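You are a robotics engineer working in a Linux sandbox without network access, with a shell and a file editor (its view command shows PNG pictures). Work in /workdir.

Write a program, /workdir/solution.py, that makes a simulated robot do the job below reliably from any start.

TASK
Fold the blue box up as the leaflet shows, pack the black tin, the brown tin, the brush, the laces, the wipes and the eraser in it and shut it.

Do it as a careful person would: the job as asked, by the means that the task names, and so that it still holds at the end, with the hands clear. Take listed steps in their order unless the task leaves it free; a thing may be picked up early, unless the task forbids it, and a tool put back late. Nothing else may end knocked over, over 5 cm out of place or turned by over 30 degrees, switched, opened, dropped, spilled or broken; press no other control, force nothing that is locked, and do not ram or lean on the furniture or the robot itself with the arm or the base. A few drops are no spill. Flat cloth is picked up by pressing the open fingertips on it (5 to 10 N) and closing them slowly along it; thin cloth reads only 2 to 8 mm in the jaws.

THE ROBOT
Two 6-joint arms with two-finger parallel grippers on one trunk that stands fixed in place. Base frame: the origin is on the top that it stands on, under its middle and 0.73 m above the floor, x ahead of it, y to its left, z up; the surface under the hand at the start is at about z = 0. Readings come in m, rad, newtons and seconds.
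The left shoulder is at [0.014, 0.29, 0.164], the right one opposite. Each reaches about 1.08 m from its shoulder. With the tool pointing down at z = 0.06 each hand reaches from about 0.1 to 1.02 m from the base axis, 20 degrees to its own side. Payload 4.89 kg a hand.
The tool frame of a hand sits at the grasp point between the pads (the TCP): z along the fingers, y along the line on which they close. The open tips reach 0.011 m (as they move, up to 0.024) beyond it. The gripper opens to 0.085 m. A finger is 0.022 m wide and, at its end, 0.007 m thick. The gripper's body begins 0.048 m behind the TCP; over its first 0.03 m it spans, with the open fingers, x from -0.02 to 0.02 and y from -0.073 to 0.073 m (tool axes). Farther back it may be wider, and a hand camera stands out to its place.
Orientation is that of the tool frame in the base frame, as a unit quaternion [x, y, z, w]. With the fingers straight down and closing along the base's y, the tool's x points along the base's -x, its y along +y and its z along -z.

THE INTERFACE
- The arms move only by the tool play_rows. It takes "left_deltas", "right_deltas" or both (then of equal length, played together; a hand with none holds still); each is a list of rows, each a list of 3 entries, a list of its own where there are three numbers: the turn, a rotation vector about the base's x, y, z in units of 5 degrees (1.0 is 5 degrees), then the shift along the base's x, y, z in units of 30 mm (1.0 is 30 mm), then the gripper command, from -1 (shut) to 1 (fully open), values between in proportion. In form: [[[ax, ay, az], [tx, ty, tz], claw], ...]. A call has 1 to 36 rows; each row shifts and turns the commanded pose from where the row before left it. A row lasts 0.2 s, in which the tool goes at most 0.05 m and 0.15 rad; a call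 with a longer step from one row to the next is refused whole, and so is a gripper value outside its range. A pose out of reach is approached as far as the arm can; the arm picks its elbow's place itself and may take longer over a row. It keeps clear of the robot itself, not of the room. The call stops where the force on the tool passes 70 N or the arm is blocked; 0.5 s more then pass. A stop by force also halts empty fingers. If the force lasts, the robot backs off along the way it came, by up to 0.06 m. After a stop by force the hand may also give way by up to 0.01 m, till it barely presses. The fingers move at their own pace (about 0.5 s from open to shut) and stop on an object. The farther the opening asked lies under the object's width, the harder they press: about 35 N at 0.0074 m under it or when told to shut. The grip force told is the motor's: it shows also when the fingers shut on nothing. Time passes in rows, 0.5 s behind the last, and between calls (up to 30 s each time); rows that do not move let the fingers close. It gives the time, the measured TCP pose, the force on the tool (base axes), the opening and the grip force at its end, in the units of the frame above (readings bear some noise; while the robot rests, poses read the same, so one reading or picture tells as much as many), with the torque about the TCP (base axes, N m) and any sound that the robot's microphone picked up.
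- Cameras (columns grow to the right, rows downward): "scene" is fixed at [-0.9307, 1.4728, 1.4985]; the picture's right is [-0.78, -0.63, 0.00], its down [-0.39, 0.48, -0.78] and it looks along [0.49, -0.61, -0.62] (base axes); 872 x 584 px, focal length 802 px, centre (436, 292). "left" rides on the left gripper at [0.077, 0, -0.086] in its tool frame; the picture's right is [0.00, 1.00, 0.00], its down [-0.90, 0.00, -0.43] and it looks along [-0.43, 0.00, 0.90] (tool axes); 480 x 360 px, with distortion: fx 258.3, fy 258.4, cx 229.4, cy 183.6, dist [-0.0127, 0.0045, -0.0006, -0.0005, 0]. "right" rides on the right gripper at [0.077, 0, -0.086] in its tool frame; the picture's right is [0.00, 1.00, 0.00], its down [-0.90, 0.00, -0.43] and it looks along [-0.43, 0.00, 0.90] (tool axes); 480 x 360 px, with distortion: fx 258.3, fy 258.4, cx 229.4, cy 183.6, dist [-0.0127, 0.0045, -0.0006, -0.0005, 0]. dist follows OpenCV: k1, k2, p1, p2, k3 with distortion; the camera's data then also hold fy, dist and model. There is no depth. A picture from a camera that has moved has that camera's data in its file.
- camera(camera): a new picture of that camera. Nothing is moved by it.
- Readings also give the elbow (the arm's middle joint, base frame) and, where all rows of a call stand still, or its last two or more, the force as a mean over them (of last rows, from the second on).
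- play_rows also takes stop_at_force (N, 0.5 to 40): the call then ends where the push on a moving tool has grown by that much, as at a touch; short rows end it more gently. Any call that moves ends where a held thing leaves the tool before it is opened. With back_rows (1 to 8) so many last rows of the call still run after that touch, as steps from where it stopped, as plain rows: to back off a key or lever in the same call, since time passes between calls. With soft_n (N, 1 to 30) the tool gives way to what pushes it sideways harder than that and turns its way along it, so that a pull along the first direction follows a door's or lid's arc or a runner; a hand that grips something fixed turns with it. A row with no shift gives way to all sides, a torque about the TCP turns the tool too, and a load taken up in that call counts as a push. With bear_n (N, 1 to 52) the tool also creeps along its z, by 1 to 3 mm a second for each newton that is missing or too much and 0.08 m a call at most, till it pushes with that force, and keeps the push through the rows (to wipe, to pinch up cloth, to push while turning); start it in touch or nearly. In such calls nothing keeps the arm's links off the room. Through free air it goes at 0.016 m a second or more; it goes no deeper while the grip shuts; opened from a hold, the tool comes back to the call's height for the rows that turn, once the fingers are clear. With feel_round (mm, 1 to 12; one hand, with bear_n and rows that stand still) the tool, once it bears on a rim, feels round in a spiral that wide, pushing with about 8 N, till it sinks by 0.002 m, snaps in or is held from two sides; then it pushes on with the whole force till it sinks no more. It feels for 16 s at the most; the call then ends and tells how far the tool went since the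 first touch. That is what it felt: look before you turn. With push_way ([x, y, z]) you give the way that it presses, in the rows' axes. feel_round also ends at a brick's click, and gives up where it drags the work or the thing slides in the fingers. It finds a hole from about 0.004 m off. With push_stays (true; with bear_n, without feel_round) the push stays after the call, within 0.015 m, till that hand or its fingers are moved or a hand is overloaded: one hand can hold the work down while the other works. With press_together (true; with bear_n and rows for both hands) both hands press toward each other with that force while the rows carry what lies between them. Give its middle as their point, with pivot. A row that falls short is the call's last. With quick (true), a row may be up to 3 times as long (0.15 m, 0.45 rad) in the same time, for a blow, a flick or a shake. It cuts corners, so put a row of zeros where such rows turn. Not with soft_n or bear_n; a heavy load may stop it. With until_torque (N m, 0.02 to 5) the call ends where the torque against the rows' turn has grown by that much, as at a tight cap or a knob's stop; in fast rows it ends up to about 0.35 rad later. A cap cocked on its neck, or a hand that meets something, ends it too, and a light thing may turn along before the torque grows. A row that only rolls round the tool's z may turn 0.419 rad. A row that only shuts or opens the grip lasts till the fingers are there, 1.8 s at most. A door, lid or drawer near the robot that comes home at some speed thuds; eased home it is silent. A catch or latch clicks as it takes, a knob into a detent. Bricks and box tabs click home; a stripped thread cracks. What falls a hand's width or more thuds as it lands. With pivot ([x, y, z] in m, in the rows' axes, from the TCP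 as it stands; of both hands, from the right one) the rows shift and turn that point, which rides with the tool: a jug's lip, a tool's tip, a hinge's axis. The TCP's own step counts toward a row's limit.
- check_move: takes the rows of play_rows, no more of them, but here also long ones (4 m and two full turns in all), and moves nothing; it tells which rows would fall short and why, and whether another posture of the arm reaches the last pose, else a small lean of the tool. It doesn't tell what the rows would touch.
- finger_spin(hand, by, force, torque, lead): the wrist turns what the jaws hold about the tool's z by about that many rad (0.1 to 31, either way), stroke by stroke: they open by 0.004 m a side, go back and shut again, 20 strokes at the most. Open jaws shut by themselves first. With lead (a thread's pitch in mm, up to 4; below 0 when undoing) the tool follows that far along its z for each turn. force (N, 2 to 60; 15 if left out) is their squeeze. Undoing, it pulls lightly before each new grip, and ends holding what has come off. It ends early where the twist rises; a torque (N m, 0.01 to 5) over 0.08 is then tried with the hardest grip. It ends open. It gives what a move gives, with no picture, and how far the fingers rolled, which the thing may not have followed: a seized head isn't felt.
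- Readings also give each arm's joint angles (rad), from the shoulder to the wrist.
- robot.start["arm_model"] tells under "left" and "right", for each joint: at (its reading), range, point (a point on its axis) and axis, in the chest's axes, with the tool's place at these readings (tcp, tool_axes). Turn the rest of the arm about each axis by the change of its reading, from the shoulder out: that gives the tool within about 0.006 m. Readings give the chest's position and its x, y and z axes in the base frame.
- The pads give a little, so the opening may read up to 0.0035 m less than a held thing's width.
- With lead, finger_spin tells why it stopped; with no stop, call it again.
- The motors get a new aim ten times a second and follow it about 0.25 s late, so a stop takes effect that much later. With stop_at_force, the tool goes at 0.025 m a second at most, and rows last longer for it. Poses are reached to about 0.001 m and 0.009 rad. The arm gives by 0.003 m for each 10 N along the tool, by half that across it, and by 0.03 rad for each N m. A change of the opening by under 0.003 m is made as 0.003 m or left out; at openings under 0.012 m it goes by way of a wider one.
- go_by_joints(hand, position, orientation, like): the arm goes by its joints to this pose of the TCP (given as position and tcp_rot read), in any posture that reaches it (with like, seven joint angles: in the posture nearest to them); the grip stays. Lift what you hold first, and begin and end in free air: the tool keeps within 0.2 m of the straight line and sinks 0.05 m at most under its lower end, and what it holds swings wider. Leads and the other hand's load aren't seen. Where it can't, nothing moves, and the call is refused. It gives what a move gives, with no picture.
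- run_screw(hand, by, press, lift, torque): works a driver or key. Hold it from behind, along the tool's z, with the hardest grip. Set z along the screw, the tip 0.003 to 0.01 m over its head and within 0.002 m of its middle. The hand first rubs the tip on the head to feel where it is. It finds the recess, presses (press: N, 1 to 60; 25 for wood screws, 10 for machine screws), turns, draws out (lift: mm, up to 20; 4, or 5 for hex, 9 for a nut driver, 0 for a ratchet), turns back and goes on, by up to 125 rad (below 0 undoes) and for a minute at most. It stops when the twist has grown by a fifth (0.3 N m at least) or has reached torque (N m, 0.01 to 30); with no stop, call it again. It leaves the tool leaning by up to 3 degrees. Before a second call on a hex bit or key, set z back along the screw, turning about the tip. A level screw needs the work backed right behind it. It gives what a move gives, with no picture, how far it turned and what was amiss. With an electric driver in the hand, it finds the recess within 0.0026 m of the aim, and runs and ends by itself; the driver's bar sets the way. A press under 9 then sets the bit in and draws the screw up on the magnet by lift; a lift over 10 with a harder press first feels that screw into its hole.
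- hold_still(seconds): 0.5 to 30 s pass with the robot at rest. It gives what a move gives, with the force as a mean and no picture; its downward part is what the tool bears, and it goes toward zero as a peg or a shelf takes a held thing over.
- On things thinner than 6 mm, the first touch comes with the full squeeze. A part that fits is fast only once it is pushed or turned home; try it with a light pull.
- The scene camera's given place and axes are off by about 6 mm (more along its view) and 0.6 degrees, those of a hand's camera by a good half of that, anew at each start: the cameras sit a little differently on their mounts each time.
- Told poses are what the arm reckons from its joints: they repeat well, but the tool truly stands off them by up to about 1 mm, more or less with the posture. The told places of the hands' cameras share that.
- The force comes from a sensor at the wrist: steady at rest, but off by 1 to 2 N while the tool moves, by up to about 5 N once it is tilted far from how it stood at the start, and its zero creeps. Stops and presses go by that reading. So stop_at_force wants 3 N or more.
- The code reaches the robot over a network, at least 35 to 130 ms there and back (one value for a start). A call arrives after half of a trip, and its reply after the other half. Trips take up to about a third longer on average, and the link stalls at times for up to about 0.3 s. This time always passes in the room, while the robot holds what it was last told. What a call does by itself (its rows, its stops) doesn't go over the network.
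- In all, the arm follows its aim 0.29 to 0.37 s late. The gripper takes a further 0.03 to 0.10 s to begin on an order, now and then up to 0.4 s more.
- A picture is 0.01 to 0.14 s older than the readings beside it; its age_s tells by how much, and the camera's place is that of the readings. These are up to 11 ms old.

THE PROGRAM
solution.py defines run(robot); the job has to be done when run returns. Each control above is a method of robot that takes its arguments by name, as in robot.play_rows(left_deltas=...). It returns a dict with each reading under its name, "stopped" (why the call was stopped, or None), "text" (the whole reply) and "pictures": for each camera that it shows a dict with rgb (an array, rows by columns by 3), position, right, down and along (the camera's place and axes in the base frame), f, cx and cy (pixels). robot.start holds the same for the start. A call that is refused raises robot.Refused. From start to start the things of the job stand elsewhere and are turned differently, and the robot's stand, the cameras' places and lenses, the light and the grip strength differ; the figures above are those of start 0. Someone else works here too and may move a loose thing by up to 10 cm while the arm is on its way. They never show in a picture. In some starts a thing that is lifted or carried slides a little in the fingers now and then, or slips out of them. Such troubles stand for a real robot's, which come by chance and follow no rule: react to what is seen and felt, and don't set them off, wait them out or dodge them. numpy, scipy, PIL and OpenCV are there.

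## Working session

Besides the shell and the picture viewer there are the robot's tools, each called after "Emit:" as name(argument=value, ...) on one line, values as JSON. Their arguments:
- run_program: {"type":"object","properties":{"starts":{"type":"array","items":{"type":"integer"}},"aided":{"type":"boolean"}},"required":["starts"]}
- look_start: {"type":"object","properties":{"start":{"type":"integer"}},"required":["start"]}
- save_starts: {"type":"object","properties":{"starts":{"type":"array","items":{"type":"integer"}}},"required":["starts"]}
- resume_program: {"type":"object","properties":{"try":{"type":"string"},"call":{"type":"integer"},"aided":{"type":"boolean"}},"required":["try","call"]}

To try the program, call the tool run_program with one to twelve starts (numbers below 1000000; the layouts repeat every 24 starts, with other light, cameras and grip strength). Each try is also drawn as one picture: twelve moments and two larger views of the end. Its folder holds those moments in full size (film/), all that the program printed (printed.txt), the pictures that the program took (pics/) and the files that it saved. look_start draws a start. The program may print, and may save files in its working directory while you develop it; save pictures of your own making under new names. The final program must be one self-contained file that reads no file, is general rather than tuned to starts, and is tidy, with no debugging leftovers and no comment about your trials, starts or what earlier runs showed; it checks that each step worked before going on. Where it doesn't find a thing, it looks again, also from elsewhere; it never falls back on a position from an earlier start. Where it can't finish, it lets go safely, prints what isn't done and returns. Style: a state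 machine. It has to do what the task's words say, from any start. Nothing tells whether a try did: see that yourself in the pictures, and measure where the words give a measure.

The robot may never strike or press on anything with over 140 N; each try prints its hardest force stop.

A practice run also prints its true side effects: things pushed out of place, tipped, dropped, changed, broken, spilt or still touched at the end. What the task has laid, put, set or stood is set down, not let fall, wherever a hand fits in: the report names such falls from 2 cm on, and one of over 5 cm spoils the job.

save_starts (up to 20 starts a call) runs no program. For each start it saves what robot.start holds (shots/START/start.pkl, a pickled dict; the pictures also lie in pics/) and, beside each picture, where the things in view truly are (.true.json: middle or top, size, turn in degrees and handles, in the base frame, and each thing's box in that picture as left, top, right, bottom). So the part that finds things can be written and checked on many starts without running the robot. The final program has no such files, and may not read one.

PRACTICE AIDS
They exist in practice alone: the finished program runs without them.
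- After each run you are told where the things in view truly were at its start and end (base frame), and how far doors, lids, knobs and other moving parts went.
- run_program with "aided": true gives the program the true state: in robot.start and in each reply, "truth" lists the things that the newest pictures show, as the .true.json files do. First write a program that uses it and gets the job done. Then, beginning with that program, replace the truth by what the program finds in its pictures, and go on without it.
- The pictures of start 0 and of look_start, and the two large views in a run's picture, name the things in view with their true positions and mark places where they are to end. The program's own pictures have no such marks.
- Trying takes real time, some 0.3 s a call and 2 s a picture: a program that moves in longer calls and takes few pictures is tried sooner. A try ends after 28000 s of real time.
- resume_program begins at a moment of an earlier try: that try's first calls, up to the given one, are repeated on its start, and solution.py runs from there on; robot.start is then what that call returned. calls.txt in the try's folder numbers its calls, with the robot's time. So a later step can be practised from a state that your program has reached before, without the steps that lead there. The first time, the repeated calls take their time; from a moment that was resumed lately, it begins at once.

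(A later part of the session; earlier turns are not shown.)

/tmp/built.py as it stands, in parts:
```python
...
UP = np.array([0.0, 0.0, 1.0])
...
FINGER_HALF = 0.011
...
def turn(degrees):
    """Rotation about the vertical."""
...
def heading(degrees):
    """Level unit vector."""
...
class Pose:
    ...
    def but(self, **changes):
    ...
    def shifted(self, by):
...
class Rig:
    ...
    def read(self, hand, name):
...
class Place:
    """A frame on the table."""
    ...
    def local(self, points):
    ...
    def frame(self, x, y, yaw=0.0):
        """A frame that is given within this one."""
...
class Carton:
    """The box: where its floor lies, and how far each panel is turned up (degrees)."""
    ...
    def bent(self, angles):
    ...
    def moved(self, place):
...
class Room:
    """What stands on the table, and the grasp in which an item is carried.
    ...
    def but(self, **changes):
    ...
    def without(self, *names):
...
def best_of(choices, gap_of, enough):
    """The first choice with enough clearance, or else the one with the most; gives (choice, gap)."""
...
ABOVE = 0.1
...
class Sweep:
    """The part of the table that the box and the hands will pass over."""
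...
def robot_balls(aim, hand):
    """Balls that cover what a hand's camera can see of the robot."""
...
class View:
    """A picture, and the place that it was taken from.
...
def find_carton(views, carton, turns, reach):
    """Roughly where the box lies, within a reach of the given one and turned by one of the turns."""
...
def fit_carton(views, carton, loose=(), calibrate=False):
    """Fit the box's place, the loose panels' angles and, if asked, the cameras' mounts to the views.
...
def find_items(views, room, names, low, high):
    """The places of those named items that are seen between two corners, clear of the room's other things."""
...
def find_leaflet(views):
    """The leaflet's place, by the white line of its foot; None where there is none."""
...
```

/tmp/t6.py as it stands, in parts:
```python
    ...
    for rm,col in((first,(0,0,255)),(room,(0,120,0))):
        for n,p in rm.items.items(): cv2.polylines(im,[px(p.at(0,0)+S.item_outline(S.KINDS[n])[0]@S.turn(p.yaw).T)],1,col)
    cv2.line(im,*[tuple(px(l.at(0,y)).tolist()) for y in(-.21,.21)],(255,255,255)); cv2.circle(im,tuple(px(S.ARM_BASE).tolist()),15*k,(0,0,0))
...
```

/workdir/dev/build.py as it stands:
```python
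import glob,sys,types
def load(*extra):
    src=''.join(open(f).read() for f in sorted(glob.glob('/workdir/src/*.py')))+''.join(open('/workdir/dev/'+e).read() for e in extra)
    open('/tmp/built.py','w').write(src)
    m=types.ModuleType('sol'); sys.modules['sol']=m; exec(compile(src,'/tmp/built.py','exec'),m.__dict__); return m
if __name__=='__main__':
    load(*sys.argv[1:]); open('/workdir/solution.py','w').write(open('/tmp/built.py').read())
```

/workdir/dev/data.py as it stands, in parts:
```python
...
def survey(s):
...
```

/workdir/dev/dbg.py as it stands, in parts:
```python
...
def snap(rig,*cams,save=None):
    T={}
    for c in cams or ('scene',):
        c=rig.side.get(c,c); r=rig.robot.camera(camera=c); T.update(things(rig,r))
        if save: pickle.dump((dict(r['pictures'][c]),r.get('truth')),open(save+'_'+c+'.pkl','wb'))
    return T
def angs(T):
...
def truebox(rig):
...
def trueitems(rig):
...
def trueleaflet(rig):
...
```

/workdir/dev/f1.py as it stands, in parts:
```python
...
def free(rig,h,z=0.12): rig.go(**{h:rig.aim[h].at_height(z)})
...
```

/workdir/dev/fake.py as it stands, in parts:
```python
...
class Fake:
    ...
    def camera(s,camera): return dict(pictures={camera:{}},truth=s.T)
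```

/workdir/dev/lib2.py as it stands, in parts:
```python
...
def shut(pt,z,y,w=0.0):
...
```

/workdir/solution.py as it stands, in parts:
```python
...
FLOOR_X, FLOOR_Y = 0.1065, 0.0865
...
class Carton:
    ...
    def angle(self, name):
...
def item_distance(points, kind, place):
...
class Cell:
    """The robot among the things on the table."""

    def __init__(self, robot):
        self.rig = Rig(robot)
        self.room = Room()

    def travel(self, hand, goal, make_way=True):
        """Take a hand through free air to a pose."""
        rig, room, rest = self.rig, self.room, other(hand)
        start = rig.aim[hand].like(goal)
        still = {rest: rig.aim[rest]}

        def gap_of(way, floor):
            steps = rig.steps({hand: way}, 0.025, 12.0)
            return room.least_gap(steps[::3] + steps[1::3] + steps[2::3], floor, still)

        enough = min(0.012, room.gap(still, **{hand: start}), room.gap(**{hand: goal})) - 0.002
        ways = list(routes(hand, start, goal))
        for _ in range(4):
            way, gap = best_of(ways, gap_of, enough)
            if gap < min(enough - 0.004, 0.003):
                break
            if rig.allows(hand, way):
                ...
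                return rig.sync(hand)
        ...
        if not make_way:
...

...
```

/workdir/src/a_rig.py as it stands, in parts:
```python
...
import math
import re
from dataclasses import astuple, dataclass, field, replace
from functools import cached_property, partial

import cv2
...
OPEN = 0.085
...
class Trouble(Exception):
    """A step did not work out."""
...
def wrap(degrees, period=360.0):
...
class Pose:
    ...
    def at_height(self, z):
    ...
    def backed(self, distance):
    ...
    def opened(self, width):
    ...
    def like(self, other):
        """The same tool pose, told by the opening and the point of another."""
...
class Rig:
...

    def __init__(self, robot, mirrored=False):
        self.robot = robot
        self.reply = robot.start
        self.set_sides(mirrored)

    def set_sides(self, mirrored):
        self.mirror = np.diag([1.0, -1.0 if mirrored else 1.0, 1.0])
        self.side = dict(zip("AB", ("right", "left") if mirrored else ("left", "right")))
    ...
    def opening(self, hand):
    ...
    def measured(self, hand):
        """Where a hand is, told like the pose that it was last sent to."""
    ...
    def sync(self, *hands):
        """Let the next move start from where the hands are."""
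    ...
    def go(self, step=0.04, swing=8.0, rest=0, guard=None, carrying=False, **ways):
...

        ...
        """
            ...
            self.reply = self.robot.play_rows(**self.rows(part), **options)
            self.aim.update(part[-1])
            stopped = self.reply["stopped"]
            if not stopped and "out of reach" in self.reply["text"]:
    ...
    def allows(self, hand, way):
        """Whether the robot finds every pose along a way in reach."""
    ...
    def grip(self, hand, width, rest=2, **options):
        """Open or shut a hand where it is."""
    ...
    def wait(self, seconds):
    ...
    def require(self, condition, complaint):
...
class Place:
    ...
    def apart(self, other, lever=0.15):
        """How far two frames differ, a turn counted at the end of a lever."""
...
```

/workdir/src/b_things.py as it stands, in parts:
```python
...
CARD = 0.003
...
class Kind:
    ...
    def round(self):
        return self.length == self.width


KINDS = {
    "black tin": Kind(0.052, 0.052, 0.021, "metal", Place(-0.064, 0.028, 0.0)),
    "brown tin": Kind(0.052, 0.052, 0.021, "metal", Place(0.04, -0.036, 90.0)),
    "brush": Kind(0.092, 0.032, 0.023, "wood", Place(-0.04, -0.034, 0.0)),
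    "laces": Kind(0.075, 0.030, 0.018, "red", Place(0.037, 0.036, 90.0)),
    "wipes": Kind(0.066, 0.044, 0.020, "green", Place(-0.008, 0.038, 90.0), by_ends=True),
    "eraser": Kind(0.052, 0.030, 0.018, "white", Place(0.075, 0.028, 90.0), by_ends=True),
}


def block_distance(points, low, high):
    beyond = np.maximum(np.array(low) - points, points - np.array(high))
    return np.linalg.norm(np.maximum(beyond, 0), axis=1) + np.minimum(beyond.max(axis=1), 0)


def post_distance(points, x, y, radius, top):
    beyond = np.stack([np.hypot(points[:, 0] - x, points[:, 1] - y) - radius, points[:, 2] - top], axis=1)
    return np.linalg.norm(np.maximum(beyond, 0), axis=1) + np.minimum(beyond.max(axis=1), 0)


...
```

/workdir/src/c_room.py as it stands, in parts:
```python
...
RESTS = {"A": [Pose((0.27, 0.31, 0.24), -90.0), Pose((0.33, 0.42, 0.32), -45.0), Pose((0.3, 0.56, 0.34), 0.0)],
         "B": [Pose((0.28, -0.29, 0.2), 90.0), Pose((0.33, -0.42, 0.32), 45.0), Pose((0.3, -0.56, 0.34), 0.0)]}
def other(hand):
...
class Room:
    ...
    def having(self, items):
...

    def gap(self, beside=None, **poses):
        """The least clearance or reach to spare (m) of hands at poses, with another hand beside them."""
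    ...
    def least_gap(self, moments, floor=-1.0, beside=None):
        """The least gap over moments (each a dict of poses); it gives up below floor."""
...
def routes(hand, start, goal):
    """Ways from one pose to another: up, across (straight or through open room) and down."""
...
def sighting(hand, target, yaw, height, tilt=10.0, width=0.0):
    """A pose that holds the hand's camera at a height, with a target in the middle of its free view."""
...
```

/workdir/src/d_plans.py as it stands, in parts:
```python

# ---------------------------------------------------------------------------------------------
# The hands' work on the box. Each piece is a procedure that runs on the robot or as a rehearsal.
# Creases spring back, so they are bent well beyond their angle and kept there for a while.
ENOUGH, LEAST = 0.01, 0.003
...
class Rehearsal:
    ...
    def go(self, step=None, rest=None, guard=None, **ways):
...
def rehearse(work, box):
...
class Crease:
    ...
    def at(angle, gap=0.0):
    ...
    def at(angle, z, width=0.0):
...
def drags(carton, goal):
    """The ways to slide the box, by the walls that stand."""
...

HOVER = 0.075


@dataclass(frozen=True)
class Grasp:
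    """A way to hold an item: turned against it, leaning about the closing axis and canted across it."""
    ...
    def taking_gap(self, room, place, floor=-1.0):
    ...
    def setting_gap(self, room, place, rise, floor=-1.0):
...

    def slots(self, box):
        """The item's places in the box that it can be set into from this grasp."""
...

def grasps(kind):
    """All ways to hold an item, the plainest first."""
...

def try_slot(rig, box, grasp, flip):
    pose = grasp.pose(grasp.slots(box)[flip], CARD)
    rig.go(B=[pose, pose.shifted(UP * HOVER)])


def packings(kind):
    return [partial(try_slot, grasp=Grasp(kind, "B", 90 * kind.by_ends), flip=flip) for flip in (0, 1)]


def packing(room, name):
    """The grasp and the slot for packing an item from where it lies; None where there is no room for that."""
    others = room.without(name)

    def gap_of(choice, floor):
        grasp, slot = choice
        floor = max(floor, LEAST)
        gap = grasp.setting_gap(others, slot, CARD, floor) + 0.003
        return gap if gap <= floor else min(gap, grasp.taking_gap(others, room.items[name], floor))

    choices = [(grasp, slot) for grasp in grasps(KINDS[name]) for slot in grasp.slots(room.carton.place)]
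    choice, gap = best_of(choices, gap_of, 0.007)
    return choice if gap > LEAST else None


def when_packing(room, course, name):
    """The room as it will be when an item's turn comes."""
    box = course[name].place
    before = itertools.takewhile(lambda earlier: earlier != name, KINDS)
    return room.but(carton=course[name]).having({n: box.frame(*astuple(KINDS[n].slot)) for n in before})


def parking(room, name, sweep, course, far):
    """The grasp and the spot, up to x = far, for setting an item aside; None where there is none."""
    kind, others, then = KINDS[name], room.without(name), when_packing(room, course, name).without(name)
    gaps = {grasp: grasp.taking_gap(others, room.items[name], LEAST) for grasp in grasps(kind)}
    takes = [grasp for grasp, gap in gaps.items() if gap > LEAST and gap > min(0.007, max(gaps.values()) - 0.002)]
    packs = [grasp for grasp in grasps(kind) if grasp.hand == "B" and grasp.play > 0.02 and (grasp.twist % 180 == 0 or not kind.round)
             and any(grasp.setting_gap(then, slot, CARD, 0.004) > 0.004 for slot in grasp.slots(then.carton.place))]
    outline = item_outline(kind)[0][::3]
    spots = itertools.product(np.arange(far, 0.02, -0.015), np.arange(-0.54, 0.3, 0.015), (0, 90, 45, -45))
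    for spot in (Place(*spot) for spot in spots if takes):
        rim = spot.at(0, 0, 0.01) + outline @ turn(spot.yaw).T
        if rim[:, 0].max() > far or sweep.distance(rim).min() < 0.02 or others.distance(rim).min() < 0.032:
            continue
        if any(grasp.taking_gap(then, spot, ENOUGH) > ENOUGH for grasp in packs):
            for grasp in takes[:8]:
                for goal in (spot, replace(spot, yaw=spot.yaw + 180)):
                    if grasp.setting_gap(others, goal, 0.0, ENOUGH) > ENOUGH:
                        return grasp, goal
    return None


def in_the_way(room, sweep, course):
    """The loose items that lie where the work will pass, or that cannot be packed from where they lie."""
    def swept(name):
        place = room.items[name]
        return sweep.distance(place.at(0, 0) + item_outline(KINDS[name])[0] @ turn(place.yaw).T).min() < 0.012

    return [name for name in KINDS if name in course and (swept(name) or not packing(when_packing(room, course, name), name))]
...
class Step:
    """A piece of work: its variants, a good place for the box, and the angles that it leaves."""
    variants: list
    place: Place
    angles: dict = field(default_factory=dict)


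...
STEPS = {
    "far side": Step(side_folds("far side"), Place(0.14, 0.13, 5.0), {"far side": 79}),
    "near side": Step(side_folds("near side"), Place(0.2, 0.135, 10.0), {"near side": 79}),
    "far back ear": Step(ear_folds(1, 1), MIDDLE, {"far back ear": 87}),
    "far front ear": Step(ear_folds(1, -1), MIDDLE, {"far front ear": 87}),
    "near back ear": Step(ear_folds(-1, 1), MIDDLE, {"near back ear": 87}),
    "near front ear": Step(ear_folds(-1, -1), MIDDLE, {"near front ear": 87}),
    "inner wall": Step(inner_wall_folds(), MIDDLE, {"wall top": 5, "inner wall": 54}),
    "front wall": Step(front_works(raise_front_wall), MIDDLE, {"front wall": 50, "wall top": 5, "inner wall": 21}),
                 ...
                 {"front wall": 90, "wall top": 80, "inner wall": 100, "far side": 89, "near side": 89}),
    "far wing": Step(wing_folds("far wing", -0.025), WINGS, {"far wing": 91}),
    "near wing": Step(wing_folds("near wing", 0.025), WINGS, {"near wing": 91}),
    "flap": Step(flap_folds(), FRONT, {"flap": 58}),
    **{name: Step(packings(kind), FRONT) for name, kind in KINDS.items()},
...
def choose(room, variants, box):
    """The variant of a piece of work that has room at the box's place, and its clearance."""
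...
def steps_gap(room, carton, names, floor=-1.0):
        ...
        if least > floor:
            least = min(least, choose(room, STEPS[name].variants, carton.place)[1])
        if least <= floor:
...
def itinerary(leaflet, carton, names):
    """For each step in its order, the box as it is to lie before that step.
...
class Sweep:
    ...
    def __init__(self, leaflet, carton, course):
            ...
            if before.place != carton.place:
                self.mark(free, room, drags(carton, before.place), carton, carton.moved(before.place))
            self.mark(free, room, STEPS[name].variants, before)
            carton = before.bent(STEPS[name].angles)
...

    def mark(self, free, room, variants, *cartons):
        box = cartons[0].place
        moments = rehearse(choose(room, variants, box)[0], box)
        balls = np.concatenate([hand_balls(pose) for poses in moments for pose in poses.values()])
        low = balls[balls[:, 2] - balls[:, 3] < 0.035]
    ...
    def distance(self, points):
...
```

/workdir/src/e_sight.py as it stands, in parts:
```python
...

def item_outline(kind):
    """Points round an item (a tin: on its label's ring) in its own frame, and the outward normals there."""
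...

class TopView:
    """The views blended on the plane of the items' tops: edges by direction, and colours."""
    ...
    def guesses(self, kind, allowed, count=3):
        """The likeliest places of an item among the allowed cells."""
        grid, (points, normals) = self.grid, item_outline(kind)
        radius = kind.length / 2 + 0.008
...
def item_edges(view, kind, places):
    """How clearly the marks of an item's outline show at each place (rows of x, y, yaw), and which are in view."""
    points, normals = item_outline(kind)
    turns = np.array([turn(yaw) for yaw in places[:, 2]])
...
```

```bash
cd /workdir && python - <<'EOF'
p='src/d_plans.py'; s=open(p).read()
i=s.index('    def slots(self, box):'); j=s.index('def grasps(kind):')
s=s[:i]+'''    def into(self, slot):
        """The ways round in which the item can be set into a slot from this grasp."""
        kind = self.kind
        if self.cant or abs(self.lean) > 24 or not kind.round and (self.twist % 180 != 0) != kind.by_ends:
            return []
        return [slot.frame(0.0, 0.0, flip - self.twist * kind.round) for flip in (0, 180)]


'''+s[j:]
i=s.index('def try_slot('); j=s.index('def when_packing(')
s=s[:i]+'''def try_slot(rig, box, grasp, flip):
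    pose = grasp.pose(grasp.into(box.frame(*astuple(grasp.kind.slot)))[flip], CARD)
    rig.go(B=[pose, pose.shifted(UP * HOVER)])


def packings(kind):
    return [partial(try_slot, grasp=Grasp(kind, "B", 90 * kind.by_ends), flip=flip) for flip in (0, 1)]


def inside_gap(box, kind, place):
    """How far an item stays within the part of the floor that the lid's flaps leave free."""
    return -block_distance(box.local(kind.rim(place)), (-0.098, -0.07, -1.0), (0.098, 0.081, 1.0)).max()


def free_slot(room, name):
    """An item's slot in the box, or the nearest one that has room, or else one on top of the others."""
    kind, box, others = KINDS[name], room.carton.place, Room(items=room.without(name).items)
    reach = (kind.length if kind.by_ends else kind.width) / 2 + 0.014

    def gap_of(slot, _):
        hand = slot.frame(0.0, 0.0, 90 * kind.by_ends)
        fingers = [hand.at(x, y, 0.01) for x in (-FINGER_HALF, 0.0, FINGER_HALF) for y in (-reach, reach)]
        return min(inside_gap(box, kind, slot), others.distance(np.r_[kind.rim(slot), fingers]).min())

    usual = box.frame(*astuple(kind.slot))
    slots = itertools.product(np.arange(-0.08, 0.081, 0.004), np.arange(-0.056, 0.065, 0.004), (0.0, 90.0))
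    slot, gap = best_of([usual] + sorted((box.frame(*slot) for slot in slots), key=usual.apart), gap_of, 0.004)
    return slot if gap > 0.001 else box.frame(0.0, 0.005, kind.slot.yaw)


def packing_gap(room, grasp, slot, floor):
    """The hand's clearance in the box. The balls overstate its knuckles there."""
    return grasp.setting_gap(room.but(items={}), slot, CARD, floor - 0.007) + 0.007


def packing(room, name):
    """The grasp and the slot for packing an item from where it lies; None where there is no room for that."""
    def gap_of(choice, floor):
        grasp, slot = choice
        gap = grasp.taking_gap(room.without(name), room.items[name], max(floor, LEAST))
        return gap if gap <= max(floor, LEAST) else min(gap, packing_gap(room, grasp, slot, floor))

    slot = free_slot(room, name)
    choice, gap = best_of([(grasp, way) for grasp in grasps(KINDS[name]) for way in grasp.into(slot)], gap_of, 0.006)
    return choice if gap > LEAST else None


'''+s[j:]
i=s.index('def parking('); j=s.index('# ---------------------------------------------------------------------------------------------\n# The order of the work')
s=s[:i]+'''def parking(room, name, sweep, course, far):
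    """The grasp and the spot, short of x = far, for setting an item aside; None where there is none."""
    kind, others, then = KINDS[name], room.without(name), when_packing(room, course, name).without(name)
    gaps = {grasp: grasp.taking_gap(others, room.items[name], LEAST) for grasp in grasps(kind)}
    takes = [grasp for grasp, gap in gaps.items() if gap > max(LEAST, min(0.007, max(gaps.values()) - 0.002))]
    slot = free_slot(then, name)
    packs = [grasp for grasp in (Grasp(kind, "B", 90 * kind.by_ends + flip, lean) for lean in (0, 12, -12) for flip in (0, 180))
             if any(packing_gap(then, grasp, way, 0.005) > 0.005 for way in grasp.into(slot))]
    spots = itertools.product(np.arange(0.02, far, 0.015), np.arange(-0.54, 0.3, 0.015), (0, 90, 45, -45))
    for spot in sorted((Place(*spot) for spot in spots), key=partial(PARK.apart, lever=0.01)) if takes else ():
        rim = kind.rim(spot)
        if rim[:, 0].max() > far or sweep.distance(rim).min() < 0.02 or others.distance(rim).min() < 0.032:
            continue
        if any(grasp.taking_gap(then, spot, ENOUGH) > ENOUGH for grasp in packs):
            for grasp, goal in itertools.product(takes[:8], (spot, spot.frame(0.0, 0.0, 180))):
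                if grasp.setting_gap(others, goal, 0.0, ENOUGH) > ENOUGH:
                    return grasp, goal
    return None


def in_the_way(room, sweep, course):
    """The loose items that lie where the work will pass, or that cannot be packed from where they lie."""
    return [name for name, kind in KINDS.items() if name in course and (
        sweep.distance(kind.rim(room.items[name])).min() < 0.012 or not packing(when_packing(room, course, name), name))]


'''+s[j:]
s=s.replace("HOVER = 0.075\n","HOVER = 0.075\nPARK = Place(0.37, -0.4, 0.0)\n")
open(p,'w').write(s)

p='src/e_sight.py'; s=open(p).read()
i=s.index('def item_outline(kind):'); j=s.index('class TopView:')
s=s[:i]+s[j:]
s=s.replace("self.grid, item_outline(kind)","self.grid, kind.marks").replace("points, normals = item_outline(kind)","points, normals = kind.marks").replace("item_outline(kind)[0]","kind.marks[0]")
open(p,'w').write(s)

p='src/b_things.py'; s=open(p).read()
s=s.replace('''        return self.length == self.width

''','''        return self.length == self.width

    @cached_property
    def marks(self):
        """Points round the item (a tin: on its label's ring) in its own frame, and the outward normals there."""
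        if self.round:
            normals = np.array([heading(a) for a in range(0, 360, 6)])
            return normals * 0.022, normals
        points, normals = [], []
        for side in range(4):
            out, along = (self.width, self.length) if side % 2 else (self.length, self.width)
            for t in np.linspace(0.003 - along / 2, along / 2 - 0.003, round(along / 0.003)):
                points.append(turn(90 * side) @ (out / 2, t, 0.0))
                normals.append(heading(90 * side))
        return np.array(points), np.array(normals)

    def rim(self, place):
        """Points round the item, where it lies at a place."""
        points, normals = self.marks
        return place.at(0.0, 0.0, 0.01) + (normals * self.width / 2 if self.round else points) @ turn(place.yaw).T

''')
open(p,'w').write(s)
EOF
sed -i 's/px(p.at(0,0)+S.item_outline(S.KINDS\[n\])\[0\]@S.turn(p.yaw).T)/px(S.KINDS[n].rim(p))/' /tmp/t6.py; python /tmp/t6.py "range(24)"
```

```text
0 far 0.45 black tin:B30/0/0 brown tin:B30/12/0 laces:B0/0/0 eraser:B0/0/0  | pack [0, 0, 0, 0, 0, 0] 5s
1 far 0.42 black tin:B0/0/0 wipes:B0/0/0  | pack [0, 12, 12, 0, 0, 0] 2s
2 far 0.45 black tin:B0/0/0 brush:B0/0/0 laces:B180/0/0 wipes:B0/0/0 eraser:B0/12/0  | pack [0, 12, 0, 0, 0, 12] 3s
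3 far 0.45 black tin:B0/0/0 brush:B0/0/0 laces:B180/12/0 wipes:B0/0/0 eraser:B0/0/0  | pack [0, 12, 0, 0, 0, 0] 5s
4 far 0.45 black tin:B0/0/0 brown tin:B0/0/0 brush:B0/12/0 wipes:B0/0/0 eraser:B0/0/0  | pack [0, 0, 0, 12, 0, 0] 5s
5 far 0.45 black tin:B0/0/0 brown tin:B0/0/0 brush:B0/0/0  | pack [0, 0, 0, 24, 0, 0] 2s
6 far 0.45 black tin:B0/0/0 laces:B0/0/0 wipes:B0/0/0 eraser:B0/0/0  | pack [0, 12, 24, 0, 0, 0] 5s
7 far 0.45 black tin:B60/0/0 brown tin:B0/0/0 wipes:B0/0/0 laces:B0/0/0  | pack [0, 0, 0, 0, 0, 12] 5s
8 far 0.45 black tin:B0/0/0 brown tin:B30/0/0 brush:B0/24/0 laces:B0/12/0 wipes:B0/0/0 eraser:B0/34/0  | pack [0, 0, 0, 0, 0, 12] 3s
9 far 0.45 brush:B0/0/0 laces:B0/0/0 wipes:B0/0/0 eraser:B0/0/0  | pack [12, 0, 0, 0, 0, 0] 3s
10 far 0.45 black tin:B180/-12/0 brown tin:B0/0/0 brush:B0/0/0 laces:B0/12/0 wipes:B90/12/0  | pack [0, 0, 0, 0, 12, 0] 4s
11 far 0.45 brown tin:B0/0/0 brush:B0/0/0 laces:B0/0/0 eraser:B0/0/0  | pack [0, 0, 0, 0, 24, 0] 3s
12 far 0.45 brown tin:B0/0/0 brush:B0/0/0 laces:A180/24/10 wipes:B0/0/0 eraser:B0/0/0  | pack [12, 0, 0, 0, 0, 0] 4s
13 far 0.45 black tin:B0/0/0 brown tin:B0/0/0 brush:B0/0/0 laces:B180/24/0 wipes:B0/0/0  | pack [0, 0, 0, 0, 0, 0] 3s
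14 far 0.45 black tin:B0/0/0 brown tin:B0/0/0 brush:B0/0/0 wipes:B90/12/0  | pack [0, 0, 0, 0, 0, 24] 3s
15 far 0.45 black tin:B0/0/0 laces:B0/0/0 wipes:B0/0/0 eraser:B270/12/0  | pack [0, 12, 0, 0, 0, 12] 3s
16 far 0.45 brown tin:B0/0/0 laces:B0/12/0 wipes:B0/0/0 eraser:B0/0/0  | pack [0, 0, 12, 0, 0, 0] 5s
17 far 0.45 brush:B0/12/0 wipes:B0/0/0  | pack [0, -24, 0, -24, 0, 0] 2s
18 far 0.45 brown tin:B0/0/0 wipes:B0/12/0  | pack [0, 0, 0, 24, 0, 0] 2s
19 far 0.45 black tin:B0/0/0 brown tin:B0/0/0 brush:B0/0/0 eraser:B0/0/0  | pack [0, 0, 0, 0, 0, 0] 4s
20 far 0.45 black tin:B90/0/0 brown tin:B0/0/0 brush:B0/0/0 wipes:B0/0/0 laces:B0/0/0 eraser:B0/0/0  | pack [0, 0, 0, 0, 0, 0] 5s
21 far 0.32 black tin:B0/0/0 brush:B0/12/0  | pack [0, 0, 12, 24, 0, 24] 3s
22 far 0.45 brown tin:B30/0/0 laces:B0/12/0 wipes:B0/0/0  | pack [24, 0, 0, 0, 0, 0] 3s
23 far 0.47 black tin:B0/0/0 brush:B0/0/0 laces:B0/0/0 eraser:B0/0/0  | pack [0, 12, 0, 0, 0, 0] 4s
```

```bash
cd /workdir && python - <<'EOF'
p='src/d_plans.py'; s=open(p).read()
s=s.replace('''    """A piece of work: its variants, a good place for the box, and the angles that it leaves."""
    variants: list
    place: Place
    angles: dict = field(default_factory=dict)
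''','''    """A piece of work: its variants, a good place for the box, the angles that it leaves, and whether
    the hands keep off the walls that already stand."""
    variants: list
    place: Place
    angles: dict = field(default_factory=dict)
    aloof: bool = False

    def choice(self, room, carton):
        walls = carton.bent(dict.fromkeys(self.angles, 0.0)) if self.aloof else None
        return choose(room.but(carton=walls), self.variants, carton.place)
''')
for a in ('{"far side": 79}','{"near side": 79}','{"wall top": 5, "inner wall": 54}','{"far wing": 91}','{"near wing": 91}','{"flap": 58}'):
    s=s.replace(a+'),',a+', aloof=True),')
s=s.replace("least = min(least, choose(room, STEPS[name].variants, carton.place)[1])","least = min(least, STEPS[name].choice(room, carton)[1])")
s=s.replace('''                self.mark(free, room, drags(carton, before.place), carton, carton.moved(before.place))
            self.mark(free, room, STEPS[name].variants, before)''','''                drag, _ = choose(room, drags(carton, before.place), carton.place)
                self.mark(free, drag, carton, carton.moved(before.place))
            self.mark(free, STEPS[name].choice(room, before)[0], before)''')
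s=s.replace('''    def mark(self, free, room, variants, *cartons):
        box = cartons[0].place
        moments = rehearse(choose(room, variants, box)[0], box)
''','''    def mark(self, free, work, *cartons):
        moments = rehearse(work, cartons[0].place)
''')
open(p,'w').write(s)
EOF
cat > /tmp/t5.py <<'EOF'
import sys,time,pickle; sys.path.insert(0,'/workdir/dev')
import build,data,numpy as np,cv2
S=build.load('dbg.py'); ims=[]; keep=pickle.load(open('/workdir/dev/courses.pkl','rb'))
for s in eval(sys.argv[1]):
    r=data.R(data.survey(s)[1]); l=S.trueleaflet(r); c=S.Carton(S.truebox(r)); t=time.time()
    co=S.itinerary(l,c,S.STEPS); o=[]; last=c.place
    keep[s]={n:(k.place.x,k.place.y,k.place.yaw,k.angles) for n,k in co.items()}
    for n,k in co.items():
        if k.place!=last: o.append('>%.0f,%.0f,%.0f'%(k.place.x*1e3,k.place.y*1e3,k.place.yaw)); last=k.place
        w,g=S.STEPS[n].choice(S.Room(l),k); i=S.STEPS[n].variants.index(w)
        if (i or g<.01) and n not in S.KINDS: o.append('%s#%d%s'%(''.join(x[0] for x in n.split()),i,'(g%d)'%(g*1e3) if g<.01 else ''))
    print(s,*o,'%.0fs'%(time.time()-t),flush=True)
pickle.dump(keep,open('/workdir/dev/courses.pkl','wb'))
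EOF
python /tmp/t5.py "range(24)"
```

```text
0 fs#249 >200,135,10 >200,15,8 nbe#1 nfe#1 iw#17 >200,-60,15 fw#1 >220,-90,0 f#28 l#1 11s
1 fs#1 >200,15,8 nbe#1 nfe#1 iw#17 >200,-60,15 fw#1 >220,-90,0 f#28 l#1 4s
2 iw#29 >140,130,5 fs#31 >200,135,10 >200,15,8 nbe#1 nfe#1 >200,-60,15 fw#1 >220,-90,0 f#28 l#1 12s
3 fs#17 >200,135,10 >200,15,8 nbe#1 nfe#1 iw#17 >200,-60,15 fw#1 >220,-90,0 f#28 l#1 11s
4 fs#25 >200,135,10 >200,15,8 nbe#1 nfe#1 iw#17 >200,-60,15 fw#1 >220,-90,0 f#28 l#1 6s
5 fs#17 >200,135,10 >200,15,8 nbe#1 nfe#1 iw#17 >200,-60,15 fw#1 >220,-90,0 f#28 l#1 4s
6 fs#55(g8) >200,135,10 >200,15,8 nbe#1 nfe#1 iw#17 >200,-60,15 fw#1 >220,-90,0 f#28 l#1 7s
7 fs#53 >200,135,10 >200,15,8 nbe#1 nfe#1 iw#17 >200,-60,15 fw#1 >220,-90,0 f#28 l#1 12s
8 fs#1 >200,135,10 >200,15,8 nbe#1 nfe#1 iw#17 >200,-60,15 fw#1 >220,-90,0 f#28 l#1 13s
9 fs#241 >200,135,10 >200,15,8 nbe#1 nfe#1 iw#17 >200,-60,15 fw#1 >220,-90,0 f#28 l#1 11s
10 iw#45 >175,160,9 fs#1 >200,135,10 >200,15,8 nbe#1 nfe#1 >200,-60,15 fw#1 >220,-90,0 f#28 l#1 10s
11 fs#1 >200,15,8 nbe#1 nfe#1 iw#17 >200,-60,15 fw#1 >220,-90,0 f#28 l#1 5s
12 fs#25 ns#12 >200,15,8 nbe#1 nfe#1 iw#17 >200,-60,15 fw#1 >220,-90,0 f#28 l#1 7s
13 fs#17 >200,135,10 >200,15,8 nbe#1 nfe#1 iw#17 >200,-60,15 fw#1 >220,-90,0 f#28 l#1 9s
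14 fs#249 >200,135,10 >200,15,8 nbe#1 nfe#1 iw#17 >200,-60,15 fw#1 >220,-90,0 f#28 l#1 11s
15 iw#61 >140,130,5 fs#1 >200,135,10 >200,15,8 nbe#1 nfe#1 >200,-60,15 fw#1 >220,-90,0 f#28 l#1 10s
16 fs#9 >200,135,10 >200,15,8 nbe#1 nfe#1 iw#17 >200,-60,15 fw#1 >220,-90,0 f#28 l#1 8s
17 >200,135,10 >200,15,8 nbe#1 nfe#1 iw#17 >200,-60,15 fw#1 >220,-90,0 f#28 l#1 4s
18 ns#5 >200,15,8 nbe#1 nfe#1 iw#17 >200,-60,15 fw#1 >220,-90,0 f#28 l#1 4s
19 iw#545(g2) >160,130,9 fs#1 >200,135,10 >200,15,8 nbe#1 nfe#1 >200,-60,15 fw#1 >220,-90,0 f#28 l#1 9s
20 iw#61 >175,160,9 fs#1 >200,135,10 >200,15,8 nbe#1 nfe#1 >200,-60,15 fw#1 >220,-90,0 f#28 l#1 11s
21 fs#17 >200,135,10 >200,15,8 nbe#1 nfe#1 iw#17 >200,-60,15 fw#1 >220,-90,0 f#28 l#1 4s
22 fs#241 >200,135,10 >190,15,4 nbe#1(g9) nfe#2 iw#17 >200,-60,15 fw#1 >220,-90,0 f#28 l#1 13s
23 fs#249 >200,135,10 >200,15,8 nbe#1 nfe#1 iw#17 >200,-60,15 fw#1 >220,-90,0 f#28 l#1 17s
```

```bash
cd /workdir && cat > src/f_cell.py <<'EOF'


# ---------------------------------------------------------------------------------------------
# Moving about, looking and carrying.

TABLE = (-0.05, -0.58), (0.53, 0.45)
SURVEY = [("A", (0.13, 0.2), -90, 0.4, 10), ("B", (0.2, -0.15), 90, 0.42, 10), ("A", (0.27, 0.17), -180, 0.44, 5),
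          ("B", (0.25, -0.38), 90, 0.46, 20), ("B", (0.15, 0.1), 0, 0.42, 25), ("B", (0.2, 0.05), 180, 0.4, 0)]
SEARCH = [((0.33, -0.38), 90), ((0.16, -0.2), 0), ((0.36, -0.12), 0), ((0.1, -0.12), 90), ((0.22, 0.14), 90),
          ((0.24, -0.48), 45), ((0.2, -0.3), 150)]


class Cell(Rig):
    """The robot among the things on the table."""

    def __init__(self, robot):
        super().__init__(robot)
        self.room = Room()
        self.mounts = {hand: np.zeros(6) for hand in "AB"}

    def is_at(self, hand, pose):
        now = self.aim[hand]
        return (np.linalg.norm(now.tcp - pose.tcp) < 0.005 and np.abs(now.axes - pose.axes).max() < 0.03
                and now.width == pose.width)

    def travel(self, hand, goal, make_way=True):
        """Take a hand through free air to a pose."""
        if self.is_at(hand, goal):
            return
        room, start = self.room, self.aim[hand].like(goal)
        still = {other(hand): self.aim[other(hand)]}

        def gap_of(way, floor):
            steps = self.steps({hand: way}, 0.025, 12.0)
            return room.least_gap(steps[::3] + steps[1::3] + steps[2::3], floor, still)

        enough = min(0.012, room.gap(still, **{hand: start}), room.gap(**{hand: goal})) - 0.002
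        ways = list(routes(hand, start, goal))
        for _ in range(4):
            way, gap = best_of(ways, gap_of, enough)
            if gap < min(enough - 0.004, LEAST):
                break
            if self.allows(hand, way):
                self.go(**{hand: way}, rest=1, carrying=room.load is not None)
                return self.sync(hand)
            ways = [w for w in ways if w is not way]
        self.require(make_way, f"the {self.side[hand]} hand finds no free way")
        self.step_aside(other(hand), self.steps({hand: ways[0]}, 0.05, 30.0), make_way=False)
        self.travel(hand, goal, make_way=False)

    def step_aside(self, hand, moments, make_way=True):
        """Take a hand to a rest that leaves room for the other hand's poses."""
        def gap_of(rest, _):
            return min(self.room.gap(poses, **{hand: rest}) for poses in moments)

        rests = [rest.but(width=self.aim[hand].width) for rest in RESTS[hand]]
        self.travel(hand, best_of(rests, gap_of, 0.03)[0], make_way)

    def approach(self, **poses):
        """Bring the hands to where a piece of work begins, and see that the box has stayed."""
        for _ in range(3):
            for hand, pose in poses.items():
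                self.travel(hand, pose)
            if all(self.is_at(hand, pose) for hand, pose in poses.items()):
                return self.glance(list(poses))
        raise Trouble("the hands are in each other's way")

    def glance(self, hands):
        pass

    def perform(self, work, gap):
        """Do a piece of work on the box."""
        box = self.room.carton.place
        self.require(gap > 0, "the hands have no room")
        moments = rehearse(work, box)
        for hand in "AB":
            if hand not in moments[-1]:
                self.step_aside(hand, moments)
        work(self, box)

    def picture(self, hand, level=0.0):
        """A view from where a hand is, of things that lie on a level."""
        picture = self.robot.camera(camera=self.side[hand])["pictures"][self.side[hand]]
        view = View(picture, self.mirror, hand, self.mounts[hand], robot_balls(self.aim, hand))
        view.position -= level * UP
        return view

    def look(self, hand, target, yaw, height, tilt=10.0):
        """A view of a point on the table, from about a direction and a height."""
        poses = [sighting(hand, target, yaw + by, height + up, tilt + more)
                 for by in (0, 30, -30, 60, -60, 90, -90) for up in (0.0, 0.08) for more in (0, 14, -14)]
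        pose, _ = best_of(poses, lambda pose, _: self.room.gap(**{hand: pose}), 0.012)
        self.step_aside(other(hand), [{hand: pose}])
        self.travel(hand, pose)
        return self.picture(hand)

    def survey(self):
        """Find the box, the leaflet and the items, and the cameras' errors along the way."""
        self.go(**{hand: self.aim[hand].at_height(0.38) for hand in "AB"})
        self.go(A=sighting("A", (0.22, 0.2), 0, 0.52, 22), B=sighting("B", (0.22, -0.2), 0, 0.52, 22), rest=1)
        for _ in range(2):
            views = [self.picture(hand) for hand in "AB"]
            carton = find_carton(views, Carton(Place(0.2, 0.0, 0.0)), range(-180, 180, 4), 0.36)
            if abs(carton.place.yaw) <= 90:
                break
            self.set_sides(not self.mirrored)
        self.room = Room(carton=carton)
        views += [self.look(*sight) for sight in SURVEY]
        carton, share = fit_carton(views, carton, calibrate=True)
        self.require(share > 0.5, "the box is not found")
        self.room = Room(find_leaflet(views), carton)
        self.room = self.room.having(find_items(views, self.room, KINDS, (-0.05, -0.5), (0.52, 0.14)))

    def search(self, names):
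        """Find items: first about where they were last seen, then all over the table."""
        known = [((place.x, place.y), 90) for name, place in self.room.items.items() if name in names]
        self.room = self.room.without(*names)
        for target, yaw in known + SEARCH:
            missing = [name for name in names if name not in self.room.items]
            if missing:
                view = self.look("B", target, yaw, 0.33)
                low, high = np.maximum(np.subtract(target, 0.16), TABLE[0]), np.minimum(np.add(target, 0.16), TABLE[1])
                self.room = self.room.having(find_items([view], self.room, missing, low, high))
        self.require(set(names) <= set(self.room.items), "an item is not found")

    def see_box(self, expected, height=0.33):
        """Look at the box from both ends. Gives the views and the box, if it is bent as expected."""
        box = expected.place
        self.room = self.room.but(carton=expected)
        views = [self.look("A", box.at(0.0, 0.12), box.yaw - 90, height), self.look("B", box.at(0.0, -0.03), box.yaw + 90, height)]
        carton, share = fit_carton(views, expected, [name for name in ("far side", "near side") if expected.angle(name)])
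        if share < 0.5:
            carton, share = fit_carton(views, find_carton(views, expected, range(-40, 41, 4), 0.13))
        self.room = self.room.but(carton=carton)
        return views, share

    def see_item(self, hand, name, place):
        """Where an item lies, in a view from just above a place; None if it is not there."""
        kind, middle = KINDS[name], np.array([place.x, place.y])
        view = self.picture(hand, self.room.without(name).level(kind, place))
        seen = find_items([view], self.room, [name], middle - 0.03, middle + 0.03).get(name)
        return seen and replace(seen, yaw=place.yaw + (0.0 if kind.round else wrap(seen.yaw - place.yaw, 180)))

    def holds(self):
        grasp = self.room.load
        return grasp is not None and abs(self.opening(grasp.hand) - grasp.span + 0.001) < 0.005

    def take(self, name, grasp):
        """Pick an item up; gives where it lay."""
        hand, place = grasp.hand, self.room.items[name]
        self.travel(hand, grasp.around(place).backed(HOVER))
        seen = self.see_item(hand, name, place)
        self.require(seen and seen.apart(place, 0.03) < 0.012, f"the {name} has moved")
        self.room = self.room.without(name)
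        around = grasp.around(seen).shifted(UP * self.room.level(grasp.kind, seen))
        self.go(**{hand: around.backed(0.03)})
        self.sync(hand)
        self.go(**{hand: around}, step=0.005, guard=8)
        self.grip(hand, grasp.span - 0.012)
        self.room = self.room.but(load=grasp)
        self.require(self.holds(), f"the {name} is not in the fingers")
        self.go(**{hand: self.aim[hand].shifted(UP * 0.04)}, step=0.02, carrying=True)
        return seen

    def put(self, name, place):
        """Set the carried item down, and see where it lies."""
        grasp = self.room.load
        hand, level = grasp.hand, self.room.level(grasp.kind, place)
        down = grasp.pose(place, level).opened(self.aim[hand].width)
        self.travel(hand, down.shifted(UP * (0.07 if level else 0.04)))
        self.require(self.holds(), f"the {name} has slipped out")
        try:
            self.go(**{hand: down}, step=0.005, guard=6, carrying=True)
        except Bump:
            self.require(self.measured(hand).point[2] - down.point[2] < 0.008, f"something lies under the {name}")
        self.grip(hand, grasp.span + 0.005)
        self.room = self.room.but(load=None).having({name: place})
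        self.go(**{hand: self.aim[hand].shifted(UP * HOVER)}, step=0.02, rest=1)
        seen = self.see_item(hand, name, place)
        self.require(seen, f"the {name} is not where it was set down")
        self.room = self.room.having({name: seen})

    def carry(self, name, grasp, goal):
        """Take an item to a place; if it cannot be set down there, it goes back."""
        start = self.room.items[name]
        self.step_aside(other(grasp.hand), [{grasp.hand: grasp.pose(place, HOVER)} for place in (start, goal)])
        start = self.take(name, grasp)
        try:
            self.put(name, goal)
        except Trouble:
            if self.holds():
                self.go(**{grasp.hand: self.aim[grasp.hand].at_height(ABOVE)}, carrying=True)
                self.put(name, start)
            raise

    def let_go_all(self):
        """Set down what is carried, loosen the fingers and take the hands up."""
        if self.holds():
            hand = self.room.load.hand
            with suppress(Trouble):
                self.go(**{hand: self.aim[hand].at_height(0.004)}, step=0.005, guard=6)
        self.room = self.room.but(load=None)
        self.wait(0.5)
        self.sync("A", "B")
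        for hand in "AB":
            with suppress(Trouble):
                if self.opening(hand) > self.aim[hand].width + 0.001:
                    self.grip(hand, min(OPEN, self.opening(hand) + 0.012))
                back = self.aim[hand].backed(0.03)
                if back.point[2] < 0.17:
                    self.go(**{hand: [back, back.at_height(max(back.point[2], 0.14))]}, step=0.015)
EOF
cat > src/g_job.py <<'EOF'


# ---------------------------------------------------------------------------------------------
# The job.

State = Enum("State", "SURVEY FIND PLAN DECIDE PARK SLIDE FOLD CHECK PACK RECOVER LEAVE GIVE_UP DONE")
TRIES = 5


class Job:
    """The state machine. Each state is the method of its name, and gives the next state."""

    def __init__(self, robot):
        self.cell = Cell(robot)
        self.left = list(STEPS)
        self.course, self.sweep, self.far = {}, None, 0.0
        self.subject = None
        self.failures = Counter()

    def run(self):
        state = State.SURVEY
        while state is not State.DONE:
            try:
                state = getattr(self, state.name.lower())()
            except (Trouble, self.cell.robot.Refused) as trouble:
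                print(f"{state.name.lower()} ({self.subject or 'start'}): {trouble}")
                self.failures[self.subject] += 1
                if state is State.GIVE_UP:
                    return
                state = State.RECOVER if self.failures[self.subject] < TRIES else State.GIVE_UP

    def survey(self):
        self.cell.survey()
        return State.FIND

    def find(self):
        """Look again for the items whose place is not known."""
        self.cell.search([name for name in KINDS if name not in self.cell.room.items])
        return State.PLAN

    def plan(self):
        room = self.cell.room
        self.course = itinerary(room.leaflet, room.carton, self.left)
        self.left = list(self.course)
        self.sweep = Sweep(room.leaflet, room.carton, self.course)
        on_table = [room.carton.rim()[:, 0].max()] + [place.x + 0.015 for place in room.items.values()]
        self.far = self.far or max(on_table + [0.45] * (room.leaflet is not None and room.leaflet.x > 0.2))
        return State.DECIDE

    def decide(self):
        if not self.left:
            return State.LEAVE
        room, self.subject = self.cell.room, self.left[0]
        goal = self.course[self.subject].place
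        if in_the_way(room, self.sweep, self.course):
            return State.PARK
        if room.carton.place.apart(goal) > 0.012 and drags(room.carton, goal):
            return State.SLIDE
        return State.PACK if self.subject in KINDS else State.FOLD

    def park(self):
        room = self.cell.room
        for self.subject in in_the_way(room, self.sweep, self.course):
            choice = parking(room, self.subject, self.sweep, self.course, self.far)
            if choice:
                self.cell.carry(self.subject, *choice)
                return State.DECIDE
        raise Trouble("there is no way to set it aside")

    def slide(self):
        cell, goal = self.cell, self.course[self.subject].place
        carton = cell.room.carton
        cell.perform(*choose(cell.room.but(carton=None), drags(carton, goal), carton.place))
        cell.see_box(carton.moved(goal))
        cell.require(cell.room.carton.place.apart(goal) < 0.012, "the box did not follow")
        return State.DECIDE

    def fold(self):
        room = self.cell.room
        self.cell.perform(*STEPS[self.subject].choice(room.without(*(n for n in KINDS if n not in self.left)), room.carton))
        return State.CHECK

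    def check(self):
        cell = self.cell
        views, share = cell.see_box(cell.room.carton.bent(STEPS[self.subject].angles))
        return self.done()

    def pack(self):
        cell, name = self.cell, self.subject
        choice = packing(cell.room, name)
        cell.require(choice, "the hand has no room")
        cell.carry(name, *choice)
        cell.require(inside_gap(cell.room.carton.place, KINDS[name], cell.room.items[name]) > -0.003, "it lies askew")
        return self.done()

    def done(self):
        self.left.remove(self.subject)
        del self.course[self.subject]
        return State.DECIDE

    def recover(self):
        cell = self.cell
        cell.let_go_all()
        if not self.far:
            return State.SURVEY
        cell.see_box(cell.room.carton, 0.42)
        cell.search([name for name in KINDS if name in self.left])
        return State.PLAN

    def leave(self):
        for hand in "BA":
            self.cell.step_aside(hand, [{other(hand): RESTS[other(hand)][0]}])
        print("The box is folded, packed and shut.")
        return State.DONE

    def give_up(self):
        print("Not done:", ", ".join(self.left) or "taking the hands clear")
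        self.cell.let_go_all()
        return State.DONE


def run(robot):
    Job(robot).run()
EOF
python - <<'EOF'
p='/workdir/src/a_rig.py'; s=open(p).read()
s=s.replace("import re\n","import re\nfrom collections import Counter\nfrom contextlib import suppress\n").replace("from functools","from enum import Enum\nfrom functools")
s=s.replace('''    def __init__(self, robot, mirrored=False):
        self.robot = robot
        self.reply = robot.start
        self.set_sides(mirrored)

    def set_sides(self, mirrored):
''','''    def __init__(self, robot):
        self.robot = robot
        self.reply, self.sounds = robot.start, ""
        self.set_sides(False)

    def set_sides(self, mirrored):
        self.mirrored = mirrored
''')
s=s.replace('''            self.aim.update(part[-1])
''','''            self.sounds += self.reply.get("heard") or ""
            self.aim.update(part[-1])
''')
open(p,'w').write(s)
p='/workdir/src/c_room.py'; s=open(p).read()
s=s.replace('''    def gap(self, beside=None''','''    def level(self, kind, place):
        """The height of what an item would lie on at a place."""
        x, y, _ = np.abs(self.carton.place.local(place.at(0, 0)))
        under = [KINDS[name].height for name, lying in self.items.items()
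                 if item_distance(kind.rim(place), KINDS[name], lying).min() < -0.002]
        return CARD * (x < FLOOR_X and y < FLOOR_Y) + max(under, default=0.0)

    def gap(self, beside=None''')
open(p,'w').write(s)
EOF
cat > dev/log.py <<'EOF'

# ---------------------------------------------------------------- logging wrappers (dev)
import time as _t
LOG=[]; STOP_AFTER=None
class Spy:
    def __init__(s,robot): s.r=robot; s.start=robot.start; s.Refused=robot.Refused; s.n=0; s.T={}; s.now={}; s.note(robot.start)
    def note(s,r):
        if r.get('truth'):
            s.now={x['name']:x for x in r['truth'] if x['name']!='leaflet' or abs(x['centre'][1])<.6}; s.T.update(s.now)
        if 't' in r: s.t=r['t']
    def __getattr__(s,k):
        f=getattr(s.r,k)
        def g(**kw):
            r=f(**kw); s.n+=1; s.note(r)
            if r.get('stopped') and 'force' not in r['stopped'] or r.get('heard'): print('    call',s.n,k,r.get('stopped'),r.get('heard'))
            return r
        return g
_pic=Cell.picture
def picture(self,hand,level=0.0):
    v=_pic(self,hand,level); v.truth=dict(self.robot.T); v.now=list(self.robot.now); return v
Cell.picture=picture
def pack_view(v): return dict(hand=v.hand,mount=v.mount.copy(),rgb=np.uint8(v.rgb+.5),position=v.position,axes=v.axes,focal=v.focal,centre=v.centre,dist=v.dist,clear=v.clear>.5)
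def plain(c): return (tuple(map(float,astuple(c.place))),dict(c.angles))
def boxerr(cell,c):
    if 'blue box' not in cell.robot.T: return ''
    cell.T=cell.robot.T; t=truebox(cell); return 'err(%.1f %.1f %.1f)'%((c.place.x-t.x)*1e3,(c.place.y-t.y)*1e3,wrap(c.place.yaw-t.yaw))
def keep(kind,cell,views,expected):
    LOG.append(dict(kind=kind,subject=JOB.subject,views=[pack_view(v) for v in views],truth=dict(cell.robot.T),expected=plain(expected),mirrored=cell.mirrored,items={n:astuple(p) for n,p in cell.room.items.items()}))
_see=Cell.see_box
def see_box(self,expected,*a,**k):
    r=_see(self,expected,*a,**k); keep('look',self,r[0],expected); c=self.room.carton
    print('    look %.0f,%.0f,%.1f share %.2f'%(c.place.x*1e3,c.place.y*1e3,c.place.yaw,r[1]),boxerr(self,c),'|',angs(self.robot.T).split(' ',4)[-1]); return r
Cell.see_box=see_box
def glance(self,hands):
    keep('glance',self,[self.picture(h) for h in hands],self.room.carton)
Cell.glance=glance
_si=Cell.see_item
def see_item(self,hand,name,place):
    global DEBUG
    DEBUG=[]; r=_si(self,hand,name,place); sc=DEBUG[-1][1]; DEBUG=None; self.T=self.robot.T; t=trueitems(self).get(name)
    print('    see',name,'score %.2f'%sc,r and 'off(%.1f %.1f %.1f)'%((r.x-place.x)*1e3,(r.y-place.y)*1e3,r.yaw-place.yaw),r and t and 'err(%.1f %.1f %.1f)'%((r.x-t.x)*1e3,(r.y-t.y)*1e3,0 if 'tin' in name else wrap(r.yaw-t.yaw,180))); return r
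Cell.see_item=see_item
def traced(name):
    f=getattr(Job,name)
    def g(self):
        if name not in('decide','check'): print('[%d t%.0f]'%(self.cell.robot.n,self.cell.robot.t),name,self.subject or '',flush=True)
        r=f(self)
        if name=='survey':
            c=self.cell; c.T=c.robot.T; T=trueitems(c)
            print('    box',boxerr(c,c.room.carton),'leaflet',c.room.leaflet and np.round(astuple(c.room.leaflet),3),{n:round(float(np.hypot(p.x-T[n].x,p.y-T[n].y))*1e3) if n in T else '' for n,p in c.room.items.items()})
        if name=='decide':
            c=self.cell; SAVED[c.robot.n]=dict(left=list(self.left),far=self.far,mirrored=c.mirrored,mounts={h:m.copy() for h,m in c.mounts.items()},leaflet=c.room.leaflet and astuple(c.room.leaflet),carton=plain(c.room.carton),items={n:astuple(p) for n,p in c.room.items.items()},widths={h:p.width for h,p in c.aim.items()})
            if STOP_AFTER and STOP_AFTER not in self.left: return State.DONE
        return r
    setattr(Job,name,g)
SAVED={}; RESUME=None
for _s in State:
    if _s is not State.DONE: traced(_s.name.lower())
def run(robot):
    global JOB
    JOB=Job(Spy(robot))
    if RESUME:
        n,d=RESUME; c=JOB.cell; c.robot.n=n; c.set_sides(d['mirrored']); c.mounts={h:np.array(m) for h,m in d['mounts'].items()}; JOB.left=d['left']; JOB.far=d['far']
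        c.aim={h:p.opened(d['widths'][h]) for h,p in c.aim.items()}
        c.room=Room(d['leaflet'] and Place(*d['leaflet']),Carton(Place(*d['carton'][0]),d['carton'][1]),{n:Place(*p) for n,p in d['items'].items()}); Job.survey=lambda self: State.PLAN
    try: JOB.run()
    finally:
        pickle.dump(SAVED,open('saved.pkl','wb'))
        if LOG and JOB.cell.robot.T: pickle.dump(LOG,open('log.pkl','wb'))
EOF
python dev/build.py dbg.py log.py && wc -l solution.py
```

```text
2041 solution.py
```

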